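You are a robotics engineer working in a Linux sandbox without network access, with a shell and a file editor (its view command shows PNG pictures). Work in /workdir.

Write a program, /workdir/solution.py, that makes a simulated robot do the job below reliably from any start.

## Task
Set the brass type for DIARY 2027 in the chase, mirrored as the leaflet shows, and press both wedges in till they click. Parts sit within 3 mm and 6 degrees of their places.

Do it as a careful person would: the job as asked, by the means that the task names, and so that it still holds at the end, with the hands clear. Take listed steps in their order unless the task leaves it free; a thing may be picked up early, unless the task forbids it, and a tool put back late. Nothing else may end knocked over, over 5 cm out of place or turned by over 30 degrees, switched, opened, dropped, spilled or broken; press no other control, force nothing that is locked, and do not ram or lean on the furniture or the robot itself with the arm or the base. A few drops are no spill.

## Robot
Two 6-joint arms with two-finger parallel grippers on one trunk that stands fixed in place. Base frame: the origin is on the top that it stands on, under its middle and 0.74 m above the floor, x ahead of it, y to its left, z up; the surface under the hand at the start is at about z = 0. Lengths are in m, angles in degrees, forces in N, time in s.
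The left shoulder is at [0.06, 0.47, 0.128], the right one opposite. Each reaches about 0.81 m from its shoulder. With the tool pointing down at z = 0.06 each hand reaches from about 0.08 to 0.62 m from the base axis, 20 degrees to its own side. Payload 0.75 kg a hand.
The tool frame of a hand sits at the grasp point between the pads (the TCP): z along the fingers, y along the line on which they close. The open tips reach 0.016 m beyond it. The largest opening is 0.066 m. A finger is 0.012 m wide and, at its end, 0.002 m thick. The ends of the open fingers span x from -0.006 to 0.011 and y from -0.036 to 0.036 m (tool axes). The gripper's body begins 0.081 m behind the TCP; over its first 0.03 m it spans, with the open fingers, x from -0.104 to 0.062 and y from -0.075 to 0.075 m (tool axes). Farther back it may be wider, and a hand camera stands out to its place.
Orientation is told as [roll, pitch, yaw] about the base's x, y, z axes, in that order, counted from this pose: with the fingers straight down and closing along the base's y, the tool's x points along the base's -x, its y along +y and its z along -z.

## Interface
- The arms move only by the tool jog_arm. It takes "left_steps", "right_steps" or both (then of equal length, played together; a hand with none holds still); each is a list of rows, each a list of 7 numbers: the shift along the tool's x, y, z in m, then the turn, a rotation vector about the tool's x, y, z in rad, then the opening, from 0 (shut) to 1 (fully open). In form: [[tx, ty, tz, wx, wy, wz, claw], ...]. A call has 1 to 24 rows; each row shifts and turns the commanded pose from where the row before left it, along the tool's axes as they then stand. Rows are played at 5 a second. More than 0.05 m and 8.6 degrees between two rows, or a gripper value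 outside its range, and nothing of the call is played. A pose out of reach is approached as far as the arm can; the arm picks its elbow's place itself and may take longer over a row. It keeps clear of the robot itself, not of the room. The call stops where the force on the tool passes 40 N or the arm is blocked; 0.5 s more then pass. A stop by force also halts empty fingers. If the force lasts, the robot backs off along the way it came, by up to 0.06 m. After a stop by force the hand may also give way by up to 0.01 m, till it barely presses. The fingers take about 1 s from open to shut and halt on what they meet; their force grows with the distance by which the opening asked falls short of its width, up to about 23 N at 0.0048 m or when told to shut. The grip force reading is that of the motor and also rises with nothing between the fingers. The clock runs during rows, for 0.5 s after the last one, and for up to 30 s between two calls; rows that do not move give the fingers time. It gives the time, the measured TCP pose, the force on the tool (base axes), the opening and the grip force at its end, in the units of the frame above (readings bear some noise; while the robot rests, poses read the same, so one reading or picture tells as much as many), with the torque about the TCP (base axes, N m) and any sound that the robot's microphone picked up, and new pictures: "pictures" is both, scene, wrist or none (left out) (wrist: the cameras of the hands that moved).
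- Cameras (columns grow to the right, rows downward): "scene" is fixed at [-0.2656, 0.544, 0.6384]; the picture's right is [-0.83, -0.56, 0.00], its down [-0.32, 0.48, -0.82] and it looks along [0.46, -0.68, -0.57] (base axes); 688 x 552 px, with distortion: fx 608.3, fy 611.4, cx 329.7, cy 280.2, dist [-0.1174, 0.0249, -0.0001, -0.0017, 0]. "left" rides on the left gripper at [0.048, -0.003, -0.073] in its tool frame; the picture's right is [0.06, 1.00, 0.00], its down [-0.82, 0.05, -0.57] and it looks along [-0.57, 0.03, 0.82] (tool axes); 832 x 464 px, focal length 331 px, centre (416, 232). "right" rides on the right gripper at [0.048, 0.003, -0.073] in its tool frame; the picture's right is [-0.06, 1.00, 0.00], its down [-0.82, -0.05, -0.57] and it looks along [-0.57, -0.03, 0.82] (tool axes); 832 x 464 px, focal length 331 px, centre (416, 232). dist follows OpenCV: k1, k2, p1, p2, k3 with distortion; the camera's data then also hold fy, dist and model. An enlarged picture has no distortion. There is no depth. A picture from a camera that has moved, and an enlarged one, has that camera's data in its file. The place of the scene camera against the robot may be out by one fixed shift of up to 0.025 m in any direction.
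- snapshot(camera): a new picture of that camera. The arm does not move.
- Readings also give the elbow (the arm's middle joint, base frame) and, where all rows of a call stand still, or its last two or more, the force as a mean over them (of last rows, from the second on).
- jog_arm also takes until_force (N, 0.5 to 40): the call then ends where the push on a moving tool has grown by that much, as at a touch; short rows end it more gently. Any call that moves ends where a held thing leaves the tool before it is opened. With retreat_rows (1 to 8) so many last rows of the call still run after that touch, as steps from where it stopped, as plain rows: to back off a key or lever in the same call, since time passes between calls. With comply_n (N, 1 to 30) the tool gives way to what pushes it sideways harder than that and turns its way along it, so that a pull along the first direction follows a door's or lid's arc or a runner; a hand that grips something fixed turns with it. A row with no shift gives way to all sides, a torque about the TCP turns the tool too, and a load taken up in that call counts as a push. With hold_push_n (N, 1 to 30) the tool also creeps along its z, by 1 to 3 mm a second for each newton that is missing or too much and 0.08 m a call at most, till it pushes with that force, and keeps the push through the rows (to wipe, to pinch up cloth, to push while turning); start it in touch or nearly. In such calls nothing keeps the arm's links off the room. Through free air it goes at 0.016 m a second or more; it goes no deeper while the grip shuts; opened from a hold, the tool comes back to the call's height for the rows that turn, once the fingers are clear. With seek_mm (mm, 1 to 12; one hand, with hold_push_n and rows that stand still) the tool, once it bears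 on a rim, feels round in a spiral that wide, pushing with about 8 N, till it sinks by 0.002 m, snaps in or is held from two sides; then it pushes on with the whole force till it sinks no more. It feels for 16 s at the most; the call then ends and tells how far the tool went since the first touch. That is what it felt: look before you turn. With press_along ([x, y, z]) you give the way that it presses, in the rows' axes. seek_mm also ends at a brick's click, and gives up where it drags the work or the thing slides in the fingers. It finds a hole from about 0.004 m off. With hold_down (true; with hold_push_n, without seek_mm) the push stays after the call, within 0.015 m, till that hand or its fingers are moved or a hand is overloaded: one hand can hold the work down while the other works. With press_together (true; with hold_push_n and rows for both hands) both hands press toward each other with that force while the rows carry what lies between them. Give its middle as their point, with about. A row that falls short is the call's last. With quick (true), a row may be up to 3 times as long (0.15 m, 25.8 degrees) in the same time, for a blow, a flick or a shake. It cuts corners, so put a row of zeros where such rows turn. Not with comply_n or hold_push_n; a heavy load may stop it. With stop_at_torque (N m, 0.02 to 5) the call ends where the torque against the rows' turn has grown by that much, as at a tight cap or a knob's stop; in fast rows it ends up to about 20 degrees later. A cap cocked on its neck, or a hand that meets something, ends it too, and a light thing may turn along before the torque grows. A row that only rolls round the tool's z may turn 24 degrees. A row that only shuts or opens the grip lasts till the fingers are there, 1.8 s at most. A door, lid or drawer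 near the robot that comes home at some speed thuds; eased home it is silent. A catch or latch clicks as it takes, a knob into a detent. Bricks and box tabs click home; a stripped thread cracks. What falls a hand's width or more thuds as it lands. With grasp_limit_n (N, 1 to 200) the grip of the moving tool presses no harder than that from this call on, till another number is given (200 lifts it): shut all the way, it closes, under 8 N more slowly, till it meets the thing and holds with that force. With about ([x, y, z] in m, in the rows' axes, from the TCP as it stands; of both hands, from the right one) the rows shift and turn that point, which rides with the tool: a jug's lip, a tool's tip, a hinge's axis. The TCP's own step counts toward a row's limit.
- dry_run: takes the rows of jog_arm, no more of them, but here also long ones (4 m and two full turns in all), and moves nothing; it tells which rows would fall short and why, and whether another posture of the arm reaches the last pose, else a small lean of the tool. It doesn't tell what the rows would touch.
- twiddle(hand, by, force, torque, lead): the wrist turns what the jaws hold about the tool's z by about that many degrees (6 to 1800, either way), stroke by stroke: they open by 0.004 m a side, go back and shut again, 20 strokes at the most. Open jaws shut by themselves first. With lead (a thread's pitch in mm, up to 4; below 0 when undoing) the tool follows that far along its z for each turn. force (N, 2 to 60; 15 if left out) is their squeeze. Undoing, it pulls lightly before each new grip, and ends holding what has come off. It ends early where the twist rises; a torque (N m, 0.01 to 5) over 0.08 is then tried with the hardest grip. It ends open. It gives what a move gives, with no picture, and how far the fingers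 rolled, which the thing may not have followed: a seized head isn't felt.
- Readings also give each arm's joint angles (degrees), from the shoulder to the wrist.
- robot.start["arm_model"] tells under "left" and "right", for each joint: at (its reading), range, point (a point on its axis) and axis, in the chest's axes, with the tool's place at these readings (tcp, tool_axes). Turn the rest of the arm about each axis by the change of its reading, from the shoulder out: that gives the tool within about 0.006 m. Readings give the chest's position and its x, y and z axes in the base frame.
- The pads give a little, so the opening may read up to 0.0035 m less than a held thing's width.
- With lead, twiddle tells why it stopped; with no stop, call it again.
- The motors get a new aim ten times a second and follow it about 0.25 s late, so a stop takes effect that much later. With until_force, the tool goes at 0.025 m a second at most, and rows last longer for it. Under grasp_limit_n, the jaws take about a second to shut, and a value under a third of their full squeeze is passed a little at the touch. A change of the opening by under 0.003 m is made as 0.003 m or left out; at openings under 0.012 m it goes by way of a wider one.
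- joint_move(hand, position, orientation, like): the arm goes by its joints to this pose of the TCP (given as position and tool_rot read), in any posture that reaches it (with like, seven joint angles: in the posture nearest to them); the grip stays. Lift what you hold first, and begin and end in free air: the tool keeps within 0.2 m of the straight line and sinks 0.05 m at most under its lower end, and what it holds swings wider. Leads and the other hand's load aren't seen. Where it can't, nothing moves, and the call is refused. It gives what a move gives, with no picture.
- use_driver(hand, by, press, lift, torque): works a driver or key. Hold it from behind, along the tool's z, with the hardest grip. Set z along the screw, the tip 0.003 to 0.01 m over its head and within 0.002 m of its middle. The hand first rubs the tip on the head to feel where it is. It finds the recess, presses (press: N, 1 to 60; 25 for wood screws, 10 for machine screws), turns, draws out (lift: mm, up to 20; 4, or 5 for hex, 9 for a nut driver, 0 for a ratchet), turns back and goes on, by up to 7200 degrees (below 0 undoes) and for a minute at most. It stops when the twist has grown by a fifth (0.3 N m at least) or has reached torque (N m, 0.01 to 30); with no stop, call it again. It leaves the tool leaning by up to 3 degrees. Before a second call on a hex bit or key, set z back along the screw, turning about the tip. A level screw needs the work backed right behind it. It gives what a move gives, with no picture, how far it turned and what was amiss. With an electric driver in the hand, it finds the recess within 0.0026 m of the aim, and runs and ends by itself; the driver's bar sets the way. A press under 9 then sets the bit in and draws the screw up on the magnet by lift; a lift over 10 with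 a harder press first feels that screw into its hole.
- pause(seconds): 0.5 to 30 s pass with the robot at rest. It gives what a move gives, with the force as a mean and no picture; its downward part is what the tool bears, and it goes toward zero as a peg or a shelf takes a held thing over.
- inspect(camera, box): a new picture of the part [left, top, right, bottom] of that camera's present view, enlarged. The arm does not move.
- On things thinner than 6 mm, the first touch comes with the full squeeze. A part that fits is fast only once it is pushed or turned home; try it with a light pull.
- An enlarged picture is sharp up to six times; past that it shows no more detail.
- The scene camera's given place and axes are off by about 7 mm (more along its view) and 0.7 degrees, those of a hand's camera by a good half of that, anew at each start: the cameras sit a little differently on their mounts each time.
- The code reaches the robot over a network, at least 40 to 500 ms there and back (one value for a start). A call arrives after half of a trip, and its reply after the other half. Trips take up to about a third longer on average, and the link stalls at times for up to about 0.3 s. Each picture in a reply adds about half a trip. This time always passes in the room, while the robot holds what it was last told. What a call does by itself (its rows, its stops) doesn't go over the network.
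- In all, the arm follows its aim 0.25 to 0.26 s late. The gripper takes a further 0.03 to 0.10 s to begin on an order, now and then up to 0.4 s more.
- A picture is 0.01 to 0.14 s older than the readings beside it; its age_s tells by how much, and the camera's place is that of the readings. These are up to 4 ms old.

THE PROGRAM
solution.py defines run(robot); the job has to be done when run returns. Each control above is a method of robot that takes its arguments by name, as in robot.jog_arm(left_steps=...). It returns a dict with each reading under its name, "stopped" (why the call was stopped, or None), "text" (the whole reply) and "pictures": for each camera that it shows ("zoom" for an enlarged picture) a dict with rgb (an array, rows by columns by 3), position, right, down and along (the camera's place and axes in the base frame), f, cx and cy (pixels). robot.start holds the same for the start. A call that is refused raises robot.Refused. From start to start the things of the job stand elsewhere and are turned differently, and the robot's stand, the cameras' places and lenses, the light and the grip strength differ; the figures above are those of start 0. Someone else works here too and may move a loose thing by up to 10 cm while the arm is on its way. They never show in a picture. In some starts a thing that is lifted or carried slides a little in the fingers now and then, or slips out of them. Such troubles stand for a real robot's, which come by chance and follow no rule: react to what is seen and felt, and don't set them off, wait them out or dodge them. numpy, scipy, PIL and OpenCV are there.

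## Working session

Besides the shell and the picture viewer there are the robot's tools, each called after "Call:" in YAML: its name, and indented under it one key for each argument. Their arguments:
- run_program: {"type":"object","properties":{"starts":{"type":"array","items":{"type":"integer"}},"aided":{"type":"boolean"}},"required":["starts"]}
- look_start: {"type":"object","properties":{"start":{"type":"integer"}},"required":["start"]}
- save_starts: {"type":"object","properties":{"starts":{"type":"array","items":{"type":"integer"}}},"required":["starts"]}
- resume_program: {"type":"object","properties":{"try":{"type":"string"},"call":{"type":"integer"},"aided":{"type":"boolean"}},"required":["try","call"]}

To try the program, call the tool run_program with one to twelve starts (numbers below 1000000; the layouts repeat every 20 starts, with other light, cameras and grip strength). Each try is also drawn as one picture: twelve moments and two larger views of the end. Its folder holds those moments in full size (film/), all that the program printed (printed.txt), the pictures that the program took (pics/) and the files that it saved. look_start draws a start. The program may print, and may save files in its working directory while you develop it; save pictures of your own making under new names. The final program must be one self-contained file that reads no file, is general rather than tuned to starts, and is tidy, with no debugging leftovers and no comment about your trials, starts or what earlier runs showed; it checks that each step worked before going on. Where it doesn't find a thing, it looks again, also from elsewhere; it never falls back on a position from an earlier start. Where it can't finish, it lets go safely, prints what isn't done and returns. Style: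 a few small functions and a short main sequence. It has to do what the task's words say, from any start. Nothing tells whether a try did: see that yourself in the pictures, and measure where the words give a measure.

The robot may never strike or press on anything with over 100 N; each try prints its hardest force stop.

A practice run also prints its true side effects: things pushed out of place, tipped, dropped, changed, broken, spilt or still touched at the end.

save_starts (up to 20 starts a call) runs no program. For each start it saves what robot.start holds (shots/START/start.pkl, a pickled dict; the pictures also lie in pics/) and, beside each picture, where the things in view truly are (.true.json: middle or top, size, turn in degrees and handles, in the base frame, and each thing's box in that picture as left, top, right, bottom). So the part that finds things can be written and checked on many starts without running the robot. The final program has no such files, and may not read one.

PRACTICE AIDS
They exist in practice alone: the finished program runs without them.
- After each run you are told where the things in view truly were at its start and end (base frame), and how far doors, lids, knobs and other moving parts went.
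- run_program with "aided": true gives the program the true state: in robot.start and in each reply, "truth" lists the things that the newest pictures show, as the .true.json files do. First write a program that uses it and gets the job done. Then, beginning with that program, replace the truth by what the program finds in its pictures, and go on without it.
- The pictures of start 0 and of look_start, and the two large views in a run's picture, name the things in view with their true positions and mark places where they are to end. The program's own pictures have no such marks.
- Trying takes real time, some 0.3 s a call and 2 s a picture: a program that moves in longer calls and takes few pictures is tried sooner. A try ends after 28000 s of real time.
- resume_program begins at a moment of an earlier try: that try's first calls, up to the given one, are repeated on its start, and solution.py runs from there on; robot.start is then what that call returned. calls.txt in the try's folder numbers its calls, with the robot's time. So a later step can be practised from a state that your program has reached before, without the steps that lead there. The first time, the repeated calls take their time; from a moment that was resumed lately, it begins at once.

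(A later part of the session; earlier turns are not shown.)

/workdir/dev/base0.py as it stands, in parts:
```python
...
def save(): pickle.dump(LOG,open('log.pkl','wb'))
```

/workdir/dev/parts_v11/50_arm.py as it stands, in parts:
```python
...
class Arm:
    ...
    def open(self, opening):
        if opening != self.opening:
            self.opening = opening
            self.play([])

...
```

```bash
cd /workdir && python - <<'E'
from PIL import Image, ImageDraw
import glob,re
fs=sorted(glob.glob('runs/034_start143/pics/*_zoom.png'))
n=lambda f:int(re.search(r'/(\d+)_zoom',f).group(1))
print([n(f) for f in fs])
sel=[f for f in fs if 100<=n(f)<=212][:24]
W,H=416,232
im=Image.new('RGB',(W*4,H*((len(sel)+3)//4)))
for i,f in enumerate(sel):
    a=Image.open(f).convert('RGB'); a.thumbnail((W,H)); ImageDraw.Draw(a).text((4,4),str(n(f)),fill=(255,255,0))
    im.paste(a,((i%4)*W,(i//4)*H))
im.save('/tmp/sheet143.png')
E
cat dev/logging.inc; cat dev/state.inc; cat dev/mkstate.py
```

```text
[8, 14, 20, 24, 31, 35, 39, 47, 53, 57, 62, 66, 69, 74, 81, 84, 87, 89, 91, 93, 96, 102, 104, 106, 109, 111, 113, 115, 116, 119, 120, 127, 134, 137, 139, 141, 147, 151, 153, 154, 159, 164, 168, 170, 172, 177, 183, 185, 188, 191, 200, 202, 204, 206, 210, 212, 214, 216, 218, 220, 226, 228, 230, 232, 235, 237, 240, 242, 244, 246, 249, 251, 253, 255, 259, 261, 266, 268, 270, 272, 274, 276, 283, 285, 287, 289, 291, 294, 296, 298, 302, 304, 309, 311, 313, 315, 317, 319, 325, 328, 332, 334, 340, 343, 345, 347, 349, 351, 353, 359, 361, 363, 365, 367, 369, 372, 374, 376, 379, 381, 383, 385, 387, 390, 393, 395, 397, 400, 402, 404, 406, 412, 414, 416, 418, 420, 423, 425, 427, 430, 432, 434, 436, 438, 440, 442, 444, 450, 453, 457, 459, 465, 468, 470, 472, 474, 476, 478, 483, 485, 488, 490, 492, 494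, 497, 499, 501, 503, 505, 507, 509, 511, 516, 520, 523, 525, 527, 529, 531, 533, 539, 542, 544, 546, 548, 550, 552, 554, 558, 561, 564, 566, 568, 570, 573, 575, 580, 583, 586, 588, 593, 595, 598, 600, 602, 604, 606, 611, 613, 615, 617, 619, 621, 624, 626, 628, 630, 633, 635, 637, 639, 643, 645, 649, 651, 653, 655, 657, 659, 666, 668, 670, 672, 674, 676, 678, 680, 684, 686, 690, 692, 694, 696, 699, 701, 706, 709, 713, 715, 720, 723, 725, 727, 729, 732, 734, 739, 741, 743, 745, 747, 749, 752, 754, 756, 758, 760, 762, 764, 766, 769, 773, 775, 777, 779, 781, 783, 785, 791, 793, 795, 797, 799, 801, 803, 805, 809, 811, 814, 816, 818, 820, 822, 824, 829, 832]
import pickle,time,traceback,sys
LOG=[]; MOVES=[]; TAG=['']; NOTES=open('notes.txt','w')
np.set_printoptions(suppress=True,linewidth=200)
U=np.repeat([1e3,1/DEG],3)
def show(T): return np.round(np.r_[T[:3,3]*1e3,Rotation.from_matrix(T[:3,:3]).as_euler('xyz',degrees=True)],1)
import warnings; warnings.filterwarnings('ignore',message='Gimbal')
def note(*a): print(*a,file=NOTES,flush=True)
BENCH=[]
_init=Bench.__init__
def init(self,robot): _init(self,robot); BENCH.append(self)
Bench.__init__=init
def chain():
    f=sys._getframe(2); out=[]
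    while f and f.f_code.co_name!='run': out.append(f.f_code.co_name); f=f.f_back
    return out
_look=Arm.look
def look(self,*a,**k):
    v=_look(self,*a,**k); v.number=len(LOG); b=BENCH[0]; c=chain()
    LOG.append(dict(tag='survey' if 'survey_views' in c else 'tour' if 'tour_chase' in c else c[0],chain=c,h=self.name,pic=dict(rgb=cv2.imencode('.jpg',v.rgb,[1,95,cv2.IMWRITE_JPEG_SAMPLING_FACTOR,cv2.IMWRITE_JPEG_SAMPLING_FACTOR_444])[1],f=v.f,cx=v.centre[0]+.5,cy=v.centre[1]+.5),joints=v.joints,width=v.width,mount=self.mount,offsets=self.offsets.copy(),tip=self.tip,time=self.reply['time_s'],
        chase=b.chase,held=self.held and self.held.name,in_hand=getattr(self,'in_hand',None),placed=[(p.name,p.pose) for p in b.placed],loose=[(p.name,p.pose) for p in b.loose]))
    return v
Arm.look=look
_play=Arm.play
def play(self,*a,**k):
    try: return _play(self,*a,**k)
    finally:
        r=self.reply
        MOVES.append(dict(h=self.name,opening=self.opening,chain=chain(),command=self.command.copy(),joints=self.joints.copy(),grip=self.grip(),force=self.force,torque=r[self.name+'_ft_torque'],width=self.width,gf=r[self.name+'_grasp_force'],time=r['time_s'],stopped=r['stopped'],lag=self.lag.terms.copy(),pic=len(LOG),extra={k:v for k,v in r.items() if not k.startswith(('left','right','chest','pictures','text','time','stopped'))}))
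        odd=[l for l in r['text'].splitlines() if not l.startswith(('left','right','chest','time'))]
        if odd and odd!=getattr(self,'odd',None): note('   TEXT',round(r['time_s']),odd)
        self.odd=odd
Arm.play=play
def dump(**k):
    with open('log.pkl','wb') as f: pickle.dump(LOG+[dict(tag='end',moves=MOVES,**k)],f)
_run=run
def run(robot):
    try: _run(robot)
    except Exception: traceback.print_exc(file=NOTES); print(traceback.format_exc()[-600:])
    finally:
        b=BENCH[0]; NOTES.flush(); dump(chase=b.chase,trays=b.trays,leaflet=b.leaflet,wall=b.wall,placed=[(p.name,p.pose) for p in b.placed])
        print('placed',len(b.placed),'clicks',[a.clicks for a in b.arms])
STATE={'arms': {'left': {'mount': [[0.06432576425254359, -0.8157653677846517, -0.5747947988425938, 0.045701931855063084], [0.9979287300274458, 0.05219823013463214, 0.03759779989070121, -0.00024661866655325757], [-0.0006677118655563763, -0.5760227508475545, 0.8174333885197502, -0.08411505602252757], [0.0, 0.0, 0.0, 1.0]], 'offsets': [0.005343838702543772, -0.0016449355083582708, -0.006941420605509512, 0.0024065539848454414, 0.008451602589805788, -0.03990643291241392], 'tip': [[0.9999902054345808, 0.00010586458637573815, -0.004424683897656944, 0.0034888365849183203], [-0.00010159330135849514, 0.9999995287009841, 0.0009655447223833512, -0.00020437953211163034], [0.00442478402930044, -0.0009650857470477713, 0.9999897448953139, 0.015576531150290835], [0.0, 0.0, 0.0, 1.0]], 'lag': [[2.414895474500689e-05, 0.038702900218679726, 0.03185339481260052, -0.0016052694715523053, 0.0003211752335579021, -0.0016426613403940915], [-0.0046289123135010435, 0.002153171659482367, 0.008927092896166444, 0.0017794621168158694, -0.010754812968229333, -0.004628123580406429]], 'command': [-0.043409385074404394, -0.4828307371566536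, 2.0455682236114976, -0.001589741662823723, 1.5460584123680152, -0.001008425262902457], 'opening': None}, 'right': {'mount': [[-0.06462900252148526, -0.8156296298792513, -0.5749533884551967, 0.046354082491072944], [0.997907120321713, -0.05404450282967884, -0.035504519784374924, -0.0008986102872363832], [-0.002114531698530048, -0.5760447018912056, 0.8174154575115201, -0.09591236535469426], [0.0, 0.0, 0.0, 1.0]], 'offsets': [-0.0008905804615270504, 0.00029310472814014803, 0.00014638178902561872, 0.01695730830319544, -0.029541259356878388, 0.01955458123085843], 'tip': [[0.999973935494738, 5.736116455735104e-07, -0.00721999521029097, 0.0032423394760521733], [-1.0196989754510428e-05, 0.9999991117137208, -0.001332841997633485, 0.00038698292236672945], [0.007219988032334599, 0.001332880879983411, 0.9999730472374607, 0.015635399422698926], [0.0, 0.0, 0.0, 1.0]], 'lag': [[0.008248584733499209, 0.044383175138831554, 0.010486549528478939, -0.0008043851351720033, -0.010077967656196563, 0.013023244354568808], [0.006679112797985165, 0.0054271697826157594, -0.0017527520256321871, -0.005388875906545798, -0.004924420370182869, 0.006717150344061729]], 'command': [0.9356172057258595, 0.23693699338540658, 1.9056042989635555, 0.8608796195517715, 0.5527693449074307, 1.795870955145533], 'opening': None}}, 'h': 'right', 'chase': [[0.009159169528600762, 0.9999577852858165, 0.0007329801026734585, 0.26515665578856923], [-0.9999564941389201, 0.009160447475032616, -0.001759554334818752, -0.03383104036704643], [-0.0017661944814661632, -0.000716832157295494, 0.9999981833527058, 0.0006041419490472877], [0.0, 0.0, 0.0, 1.0]], 'placed': [['D', [[0.9998757342406565, 0.011097273382908338, -0.01119672274252704, 0.043830393392880335], [-0.010786864918840676, 0.9995659988692395, 0.02741272423094482, 0.022521391807514494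], [0.011496069847155586, -0.027288540232195357, 0.9995614918303246, 0.021762506772733253], [0.0, 0.0, 0.0, 1.0]]], ['I', [[-0.9999365097730606, -0.002703855366178037, 0.010939176798437202, 0.02673189413297755], [0.002702670827632777, -0.9999963402059328, -0.00012306558347065274, 0.023256357595534745], [0.010939469514840297, -9.349277599717738e-05, 0.9999401578423763, 0.021804234464186945], [0.0, 0.0, 0.0, 1.0]]], ['A', [[0.9997932978790272, -0.00031497605228943603, -0.020328854032203574, 0.011303967690232758], [0.0003196379341881435, 0.9999999233609446, 0.00022607453385650522, 0.02313271388087919], [0.02032878126615518, -0.00023252567667808474, 0.99979332193411, 0.02200389376196646], [0.0, 0.0, 0.0, 1.0]]], ['R', [[0.9995186751036086, -0.004199719478889959, -0.030737281523030215, -0.009479573160820327], [0.004914913441552497, 0.9997180767766213, 0.0232295198382206, 0.023058445404916774], [0.0306310585025968, -0.023369409970105642, 0.999257528834615, 0.02203045325698383], [0.0, 0.0, 0.0, 1.0]]], ['Y', [[0.9994232994355657, -0.001068159197972727, 0.033940058651303714, -0.03161130250611757], [0.0014814660124381142, 0.9999250309873974, -0.012154738306692295, 0.02299763930651354], [-0.03392453100309815, 0.012198009705602217, 0.9993499560991843, 0.022724450589553608], [0.0, 0.0, 0.0, 1.0]]], ['2', [[0.9991023859911853, -0.0015000316919952887, 0.042334054987017124, 0.045286293521050694], [0.000966925868743008, 0.9999200169222064, 0.012610504060381562, -0.02315855740359494], [-0.04234958513474662, -0.012558250802382853, 0.9990239251267724, 0.021735713940112228], [0.0, 0.0, 0.0, 1.0]]], ['0', [[0.9994903708455232, 0.004751706145377262, -0.03156611911190046, 0.026072617214664327], [-0.004703854947468494, 0.9999876727627055, 0.00158999096281943, -0.022737416083561463], [0.03157328515868934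, -0.0014406982115125807, 0.9995004012270098, 0.021797186782252065], [0.0, 0.0, 0.0, 1.0]]], ['2', [[0.9993522082819969, -0.0005858691003500185, 0.03598361515043591, 0.006918669597424487], [0.0006250046573224481, 0.9999992254144295, -0.0010763548291478503, -0.02277465003765902], [-0.03598295667501128, 0.0010981475024603425, 0.9993518003691139, 0.02088661141036216], [0.0, 0.0, 0.0, 1.0]]], ['7', [[0.9994879608631596, -0.009493724292432545, 0.030556264311292502, -0.010030461731098485], [0.009908090028884377, 0.9998606149717199, -0.013438019956611601, -0.02280031840067778], [-0.030424428369022195, 0.013733893382214845, 0.9994427118804684, 0.022667119686358428], [0.0, 0.0, 0.0, 1.0]]], ['quad', [[0.9967979771262113, 0.002980204661711317, 0.07990563920817519, -0.028933127623414587], [-0.003277302655902121, 0.9999881954972208, 0.0035872208619695434, -0.023282499021482182], [-0.0798940053094992, -0.0038376094623147573, 0.996795977454375, 0.01994988958324706], [0.0, 0.0, 0.0, 1.0]]], ['wedge', [[-0.9998528294878909, 0.00012352694023970076, -0.017155293823056486, -0.048128752392625325], [-6.398726111501596e-05, -0.9999939735433552, -0.00347113563586787, 0.023264663495755733], [-0.017155619216187648, -0.0034695270667935096, 0.9998468118223127, 0.027403312816594916], [0.0, 0.0, 0.0, 1.0]]]], 'loose': [['E', [[-1.8369701987210297e-16, 1.0, 0.0, 0.3553415025426038], [-1.0, -1.8369701987210297e-16, 0.0, 0.18308078687242663], [0.0, 0.0, 1.0, 0.01949999999999995], [0.0, 0.0, 0.0, 1.0]]], ['P', [[-1.8369701987210297e-16, 1.0, 0.0, 0.2898676808893977], [-1.0, -1.8369701987210297e-16, 0.0, 0.29222262229420015], [0.0, 0.0, 1.0, 0.019499999999999986], [0.0, 0.0, 0.0, 1.0]]], ['6', [[-1.8369701987210297e-16, 1.0, 0.0, 0.29082259805409366], [-1.0, -1.8369701987210297e-16, 0.0, -0.2127390567248473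], [0.0, 0.0, 1.0, 0.01950000000000002], [0.0, 0.0, 0.0, 1.0]]], ['wedge', [[-0.004385074909670699, 0.05894181521442088, -0.9982517886471658, 0.4440927391249621], [0.009589056785962051, -0.9982130109323356, -0.05898164795388581, 0.13279010462543808], [-0.999944409008817, -0.009830932032599469, 0.0038120424155873595, 0.006350719555556161], [0.0, 0.0, 0.0, 1.0]]]], 'held': None, 'in_hand': [[0.7564488823284216, -0.00013768265224770005, 0.6540528032717001, -0.0021639049184218814], [-0.0025188426249078658, -0.9999931754590481, 0.002702677776020014, -5.677429886265413e-05], [0.654047967549716, -0.0036918936627852593, -0.7564440667129798, 0.003020938240058141], [0.0, 0.0, 0.0, 1.0]], 'trays': [[[6.123233995736766e-17, -1.0, 0.0, 0.327], [1.0, 6.123233995736766e-17, 0.0, 0.212], [0.0, 0.0, 1.0, 0.0], [0.0, 0.0, 0.0, 1.0]], [[6.123233995736766e-17, -1.0, 0.0, 0.329], [1.0, 6.123233995736766e-17, 0.0, -0.277], [0.0, 0.0, 1.0, 0.0], [0.0, 0.0, 0.0, 1.0]]], 'leaflet': [[[[0.8906058416928921, 0.02998650910567081, 0.45378634181093486, 0.6171052141478209], [-0.026718175250786593, 0.9995503035223667, -0.013613590254327958, 0.028755643575565995], [-0.4539904997395467, 0.0, 0.8910065241883679, 0.11322140613997558], [0.0, 0.0, 0.0, 1.0]], [0.05, 0.215, 0.155]], [[[0.9995503035223667, 0.02998650910567081, 0.0, 0.6488970424931318], [-0.02998650910567081, 0.9995503035223667, 0.0, 0.02780188872520667], [0.0, 0.0, 1.0, 0.05], [0.0, 0.0, 0.0, 1.0]], [0.06, 0.215, 0.05]]]}
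def restore(robot):
    S=STATE; A=np.array
    start=dict(robot.start); start['pictures']={h:robot.snapshot(camera=h)['pictures'][h] for h in ('left','right')}
    b=Bench(SimpleNamespace(start=start)); b.robot=robot; b.unseen=[]
    for a in b.arms:
        a.robot=robot; s=S['arms'][a.name]
        for k in ('mount','offsets','tip','lag','command'): setattr(a,k,A(s[k]))
        a.synced=True; a.opening=s['opening'] if s['opening'] is not None else a.width
        if a.name==S['h']:
            b.busy=a
            if S['held']: a.held=piece_at(S['held'],np.eye(4),1); a.in_hand=A(S['in_hand']); a.opening=0
    b.chase=A(S['chase']); b.trays=[A(t) for t in S['trays']]; b.leaflet=[block(A(p),h) for p,h in S['leaflet']]
    b.placed=[piece_at(n,A(p),1) for n,p in S['placed']]; b.loose=[piece_at(n,A(p),1) for n,p in S['loose']]
    return b
# usage: mkstate.py run picnumber  -> dev/state.inc (restore(robot) gives the bench as it was at that look), prints the call number
import sys,pickle,base64,numpy as np
exec(open('/workdir/dev/load.py').read())
run,n=sys.argv[1],int(sys.argv[2]); L=pickle.load(open(f'runs/{run}/log.pkl','rb')); l=L[n]; end=L[-1]
arms={}
for x in L[:n+1]:
    arms[x['h']]=dict(mount=x['mount'],offsets=x['offsets'],tip=x['tip'])
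for m in end['moves']:
    if m['pic']<=n: arms[m['h']].update(lag=m['lag'],command=m['command'],opening=m.get('opening'))
S=dict(arms=arms,h=l['h'],chase=l['chase'],placed=l['placed'],loose=l['loose'],held=l['held'],in_hand=l['in_hand'],trays=end['trays'],leaflet=[(b.pose,b.half) for b in end['leaflet']])
def plain(x):
    if isinstance(x,np.ndarray): return x.tolist()
    if isinstance(x,dict): return {k:plain(v) for k,v in x.items()}
    if isinstance(x,(list,tuple)): return [plain(v) for v in x]
    return str(x) if isinstance(x,str) else x
open('dev/state.inc','w').write('STATE='+repr(plain(S))+'''
def restore(robot):
    S=STATE; A=np.array
    start=dict(robot.start); start['pictures']={h:robot.snapshot(camera=h)['pictures'][h] for h in ('left','right')}
    b=Bench(SimpleNamespace(start=start)); b.robot=robot; b.unseen=[]
    for a in b.arms:
        a.robot=robot; s=S['arms'][a.name]
        for k in ('mount','offsets','tip','command'): setattr(a,k,A(s[k]))
        if np.shape(s['lag'])==(6,4): a.lag.terms=A(s['lag'])
        a.synced=True; a.opening=s['opening'] if s['opening'] is not None else a.width
        if a.name==S['h']:
            b.busy=a
            if S['held']: a.held=piece_at(S['held'],np.eye(4),1); a.in_hand=A(S['in_hand']); a.opening=0
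    b.chase=A(S['chase']); b.trays=[A(t) for t in S['trays']]; b.leaflet=[block(A(p),h) for p,h in S['leaflet']]
    b.placed=[piece_at(n,A(p),1) for n,p in S['placed']]; b.loose=[piece_at(n,A(p),1) for n,p in S['loose']]
    return b
''')
calls=[x.split() for x in open(f'runs/{run}/calls.txt')]
print(l['chain'],l['time'],[c for c in calls if c[0].isdigit() and abs(float(c[1])-l['time'])<1.5])
```

View /tmp/sheet143.png

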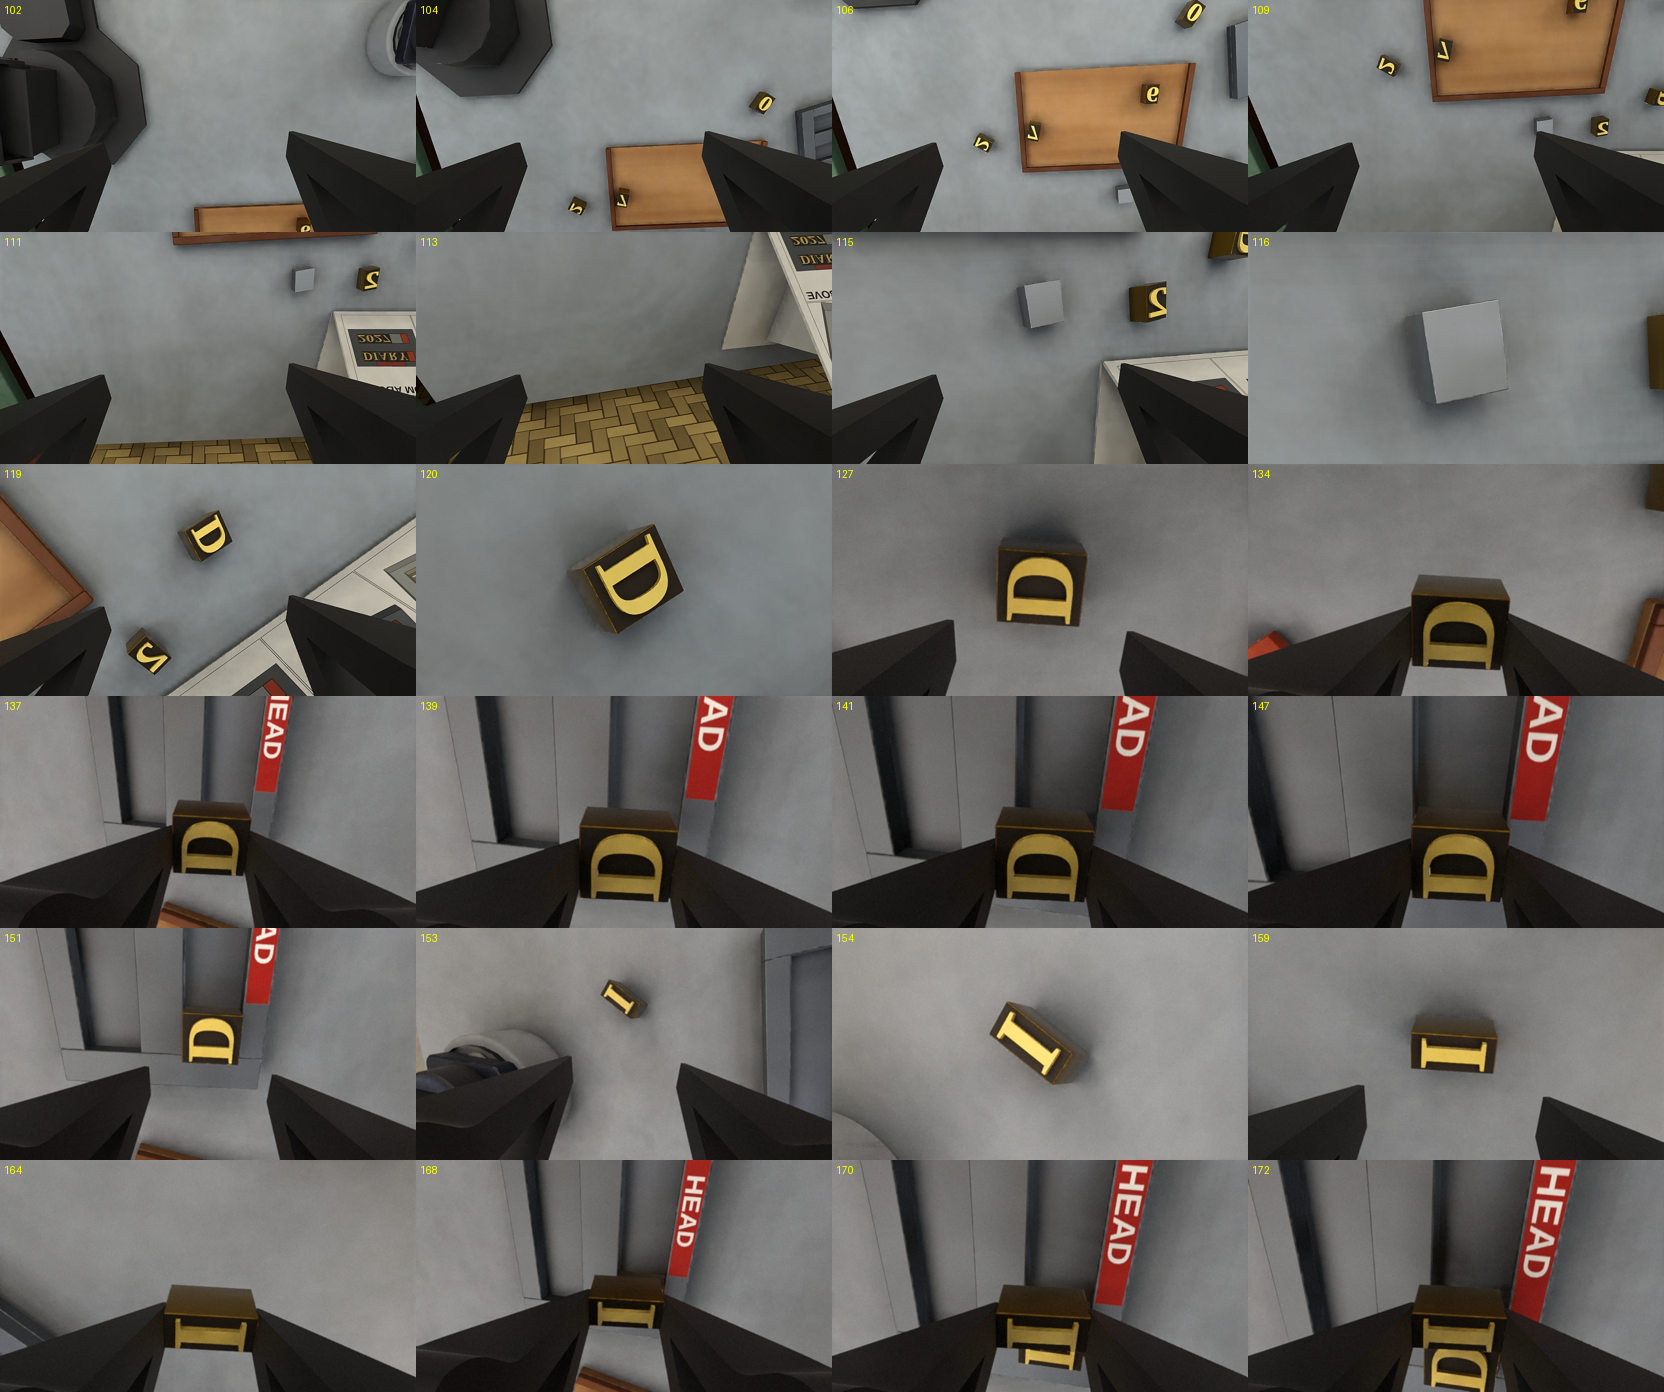

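```bash
cd /workdir && python - <<'E'
from PIL import Image, ImageDraw
import glob,re
fs=sorted(glob.glob('runs/034_start143/pics/*_zoom.png'))
n=lambda f:int(re.search(r'/(\d+)_zoom',f).group(1))
sel=[f for f in fs if 177<=n(f)<=228][:12]
W,H=555,310
im=Image.new('RGB',(W*3,H*((len(sel)+2)//3)))
for i,f in enumerate(sel):
    a=Image.open(f).convert('RGB'); a.thumbnail((W,H)); ImageDraw.Draw(a).text((4,4),str(n(f)),fill=(255,255,0))
    im.paste(a,((i%3)*W,(i//3)*H))
im.save('/tmp/sheet143.png')
E
cat parts/64_pieces.py; cat dev/load.py
```

```text
# ---------------------------------------------------------------- spotting the loose pieces

PATCH = np.dstack(np.meshgrid(*[np.linspace(-16, 16, 41) * MM] * 2))


def standardised(image):
    return unit((image - image.mean()).ravel())


@functools.lru_cache
def face_templates():
    """Each face at each heading, about its centre of area: names, poses of the type, and images."""
    entries = []
    for name, yaw in itertools.product(FACES, np.radians(range(0, 360, 10))):
        image = np.zeros((205, 205), np.float32)
        rings = [points * MM @ spin(2, yaw)[:2, :2].T for points in SHAPES[name].rings]
        cv2.fillPoly(image, [np.int32(np.rint(points / (0.16 * MM) + 102)) for points in rings], 1)
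        image = cv2.GaussianBlur(cv2.resize(image, (41, 41), interpolation=cv2.INTER_AREA), (0, 0), 0.9)
        centre = np.average(PATCH, (0, 1), np.dstack([image] * 2))
        image = sample(image, (PATCH + centre) / (0.8 * MM) + 20)
        entries.append((name, shift(*-centre) @ turn(Z, yaw), standardised(image)))
    return [np.array(column) for column in zip(*entries)]


def read_face(view, pixels, height):
    """Names the face that shines in a patch of brass: gives the likeness, the name and the type's pose."""
    shine = np.zeros(view.free.shape, np.float32)
    green = view.smooth[pixels[:, 1], pixels[:, 0], 1]
    shine[pixels[:, 1], pixels[:, 0]] = weights = np.maximum(green - 0.42 * green.max(), 0)
    centre = np.average(view.on_plane(pixels, height), 0, weights)
    names, places, images = face_templates()
    face, _ = from_above(view, shine, PATCH + centre[:2], height)
    likeness = images @ standardised(cv2.GaussianBlur(face, (0, 0), 0.6))
    best = likeness.argmax()
    return likeness[best], str(names[best]), shift(*centre - 11.5 * MM * Z) @ places[best]


def patches(bench, view, mask, height):
    """The whole patches of a mask that have the size of a piece, with their middles on the bench."""
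    gap = int(view.f / view.camera[2, 3] * 4 * MM) | 1
    inner = cv2.erode(view.free, np.ones((5, 5)), borderValue=0)
    for pixels in blobs(cv2.morphologyEx(mask.astype(np.uint8), cv2.MORPH_CLOSE, np.ones((gap, gap))), 4 * gap ** 2):
        floor = bench.floor(view.on_plane(pixels.mean(0), height))
        middle, long, short, _ = oblong(view.on_plane(pixels, floor + height))
        spot = np.r_[middle, floor + height]
        if (inner[pixels[:, 1], pixels[:, 0]].all() and 14 * MM < long < 65 * MM and short > 7 * MM
                and unit(view.camera[:3, 3] - spot)[2] > 0.6 and bench.open_ground(spot)):
            yield pixels, spot


def piece_at(name, place, merit):
    return SimpleNamespace(name=name, pose=place, merit=merit, known=False, short=0.0)


def alike(name, a, b, angle=15 * DEG):
    return any(gap_between(a @ twin, b)[1] < angle for twin in SHAPES[name].twins)


@functools.lru_cache
def postures(name):
    """The ways in which a piece can rest on the origin, in steps of 30 degrees."""
    sides = [np.eye(4)] + [turn(axis, angle * DEG) for axis, angle in ((Y, 90), (Y, -90), (X, 90), (X, -90), (X, 180))]
    found = []
    for side, yaw in itertools.product(sides, range(0, 360, 30)):
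        place = shift(z=np.abs(side[2, :3]) @ SHAPES[name].half) @ turn(Z, yaw * DEG) @ side
        if not any(alike(name, place, other) for other in found):
            found.append(place)
    return np.array(found)


def best_match(view, name, guesses):
    fits = [fit_shape(view, SHAPES[name], inverse(view.camera) @ guess, 6 * MM,
                      doubt(view, 8 * MM, 4 * MM, 5 * DEG, 10 * DEG)) for guess in guesses]
    best = max(fits, key=lambda fit: fit.score)
    return piece_at(name, view.camera @ best.pose, best.score)


def spot_wedges(bench, view):
    wedges = [best_match(view, "wedge", shift(*spot - 8 * MM * Z) @ postures("wedge"))
              for _, spot in patches(bench, view, view.red, 8 * MM)]
    return [wedge for wedge in wedges if wedge.merit > 0.33]


def read_patches(bench, view, mask):
    for pixels, spot in patches(bench, view, mask, 12 * MM):
        likeness, name, place = read_face(view, pixels, spot[2] + 11 * MM)
        yield piece_at(name, place, likeness) if likeness > 0.8 else piece_at("brass", shift(*spot), likeness / 2)


def spot_types(bench, view):
    """Types by name, and other brass. Two that touch make one patch, so a listed type is looked for in it first."""
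    named = [piece for piece in read_patches(bench, view, view.brass) if piece.name in FACES]
    rest, stayed = np.uint8(view.brass), []
    for piece in bench.loose:
        if (piece.name in FACES and piece.pose[2, 2] > 0.9 and view.shows(piece.pose[:3, 3], 15 * MM)
                and not any(together(piece, other) for other in named)):
            found, half = best_match(view, piece.name, [piece.pose]), SHAPES[piece.name].half + 1.5 * MM
            note("   stayed", view.number, piece.name, round(found.merit, 2))
            if found.merit > 0.36:
                view.fill(rest, apply(inverse(view.camera) @ found.pose, corners(-half, half)), 0)
                stayed.append(piece_at(piece.name, found.pose, 0.8))
    return stayed + list(read_patches(bench, view, rest))


def quad_likeness(view):
    """High where grey is surrounded by edges of two directions."""
    slope = np.dstack(np.gradient(cv2.GaussianBlur(view.log[..., 1], (0, 0), 0.8)))
    size = norm(slope, axis=2, keepdims=True)
    a, b = np.moveaxis(unit(slope) * size ** 2 / (size ** 2 + 0.012 ** 2), 2, 0)
    width = view.f / view.camera[2, 3] * 11 * MM
    aa, bb, ab = [cv2.GaussianBlur(product, (0, 0), width) for product in (a * a, b * b, a * b)]
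    plain = view.grey & (view.smooth[..., 1] > 55) & (size[..., 0] < 0.015)
    return (aa + bb - np.hypot(aa - bb, 2 * ab)) * cv2.GaussianBlur(np.float32(plain), (0, 0), width / 2)


def grey_on_top(view, place):
    spots = place[:3, 3] + [(x, y, 10 * MM) for x, y in PATCH[12:29:2, 12:29:2].reshape(-1, 2)]
    pixels = view.pixel(apply(inverse(view.camera), spots))[None]
    free = sample(view.free, pixels, cv2.INTER_NEAREST) > 0
    return sample(np.float32(view.grey), pixels)[free].sum() >= 0.8 * free.sum()


def spot_quads(bench, views, others):
    """Places where the outline of the quad fits, the likeliest first."""
    likeness = chart(views, quad_likeness, 14 * MM)
    peaks = np.argwhere((likeness > 0.01) & (likeness == cv2.dilate(likeness, np.ones((11, 11)))))
    spots = [np.r_[CHART[tuple(peak)], 0] for peak in sorted(peaks, key=lambda peak: -likeness[tuple(peak)])]
    spots = [spot + Z * (bench.floor(spot) + 10 * MM) for spot in spots
             if bench.open_ground(spot) and all(norm(spot[:2] - piece.pose[:2, 3]) > 25 * MM for piece in others)]
    quads = []
    for spot in spots[:12]:
        view = min(views, key=lambda view: norm(view.camera[:3, 3] - spot) - view.shows(spot, 20 * MM))
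        quad = best_match(view, "quad", [shift(*spot) @ turn(Z, yaw * DEG) for yaw in range(0, 90, 18)])
        if quad.merit > 0.25 and grey_on_top(view, quad.pose) and bench.open_ground(quad.pose[:3, 3]):
            quads.append(quad)
    return distinct(quads)


def together(a, b):
    return norm(a.pose[:2, 3] - b.pose[:2, 3]) < 17 * MM


def distinct(pieces):
    """Keeps the best of the sightings at each place."""
    kept = []
    for piece in sorted(pieces, key=lambda piece: -piece.merit):
        if not any(together(piece, other) for other in kept):
            kept.append(piece)
    return kept
import glob,pickle,sys,time
import warnings; warnings.filterwarnings('ignore',message='Gimbal')
for f in sorted(glob.glob('/workdir/parts/*.py')):
    exec(compile(open(f).read(),f,'exec'))
sys.path[:0]=['/workdir/dev','/workdir']
from an4 import sheet
np.set_printoptions(suppress=True,linewidth=200)
def camread(p):
    u,_,vt=np.linalg.svd(np.c_[p['right'],p['down'],p['along']]); return pose(u@vt,p['position'])
def overlay(v,shape,T,im=None,col=(0,255,0),k=2,boxes=()):
    if im is None: im=cv2.resize(v.rgb,None,fx=k,fy=k,interpolation=cv2.INTER_CUBIC)
    P,t,c,w=visible_edges(v,shape,T,boxes)
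    a=(v.pixel(P)-.3*t+.5)*k-.5; b=(v.pixel(P)+.3*t+.5)*k-.5
    for p,q in zip(a,b): cv2.line(im,tuple(np.int32(p*16).tolist()),tuple(np.int32(q*16).tolist()),col,1,cv2.LINE_AA,4)
    return im
def loadlog(fn):
    L=pickle.load(open(fn,'rb'))
    for l in L:
        if 'pic' in l and l['pic']['rgb'].ndim<3: l['pic']['rgb']=cv2.imdecode(l['pic']['rgb'],1)
    return L
class FakeRobot:
    def __init__(s,k): s.start=pickle.load(open(f'/workdir/shots/{k%20}/start.pkl','rb'))
def views_of(L,arms):
    V=[]
    for l in L:
        if 'pic' not in l: continue
        a=arms[l['h']]; v=View(l['pic'],np.eye(4)); v.arm,v.joints,v.width,v.tag,v.l=a,l['joints'],l['width'],l['tag'],l; v.number=len(V); a.orient(v); V.append(v)
    return V
U=np.repeat([1e3,1/DEG],3)
def show(T): return np.round(np.r_[T[:3,3]*1e3,Rotation.from_matrix(T[:3,:3]).as_euler('xyz',degrees=True)],1)
def bench_of(run):
    k=int(run.rsplit('start',1)[1]); L=loadlog(run+'/log.pkl'); b=Bench(FakeRobot(k)); arms={a.name:a for a in b.arms}
    for l in L:
        if 'pic' in l: a=arms[l['h']]; a.mount,a.offsets,a.tip=l['mount'],l['offsets'],l['tip']
    b.chase=L[-1].get('chase'); return b,views_of(L,arms),L[-1]
NAMES={'nought':'0','two':'2','seven':'7','six':'6','quad':'quad','wedge':'wedge'}
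def short(t):
    w=t['name'].split()[-1]; return NAMES.get(w,w.upper() if len(w)==1 else None)
def note(*a): print(*a)
ROWS=(("D","I","A","R","Y","wedge"),("2","0","2","7","quad","wedge"))
def rawlog(run): return pickle.load(open(f'/workdir/runs/{run}/log.pkl','rb'))
def at(run,L,n):
    """bench and view as they were at look n"""
    l=dict(L[n]); l['pic']=dict(l['pic']); l['pic']['rgb']=cv2.imdecode(l['pic']['rgb'],1) if l['pic']['rgb'].ndim<3 else l['pic']['rgb']
    b=Bench(FakeRobot(0)); arms={a.name:a for a in b.arms}; b.unseen=[]; b.trays=L[-1]['trays']; b.leaflet=L[-1]['leaflet']; b.wall=L[-1].get('wall',.74)
    for x in L[:n+1]: a=arms[x['h']]; a.mount,a.offsets,a.tip,a.joints,a.width=x['mount'],x['offsets'],x['tip'],x['joints'],x['width']
    v=views_of([l],arms)[0]; v.number=n; b.busy=a; b.chase=l['chase']
    b.placed=[piece_at(m,T,1) for m,T in l['placed']]; b.loose=[piece_at(m,T,1) for m,T in l['loose']]
    if l['held']: a.held,a.in_hand=piece_at(l['held'],np.eye(4),1),l['in_hand']
    return b,a,v
```

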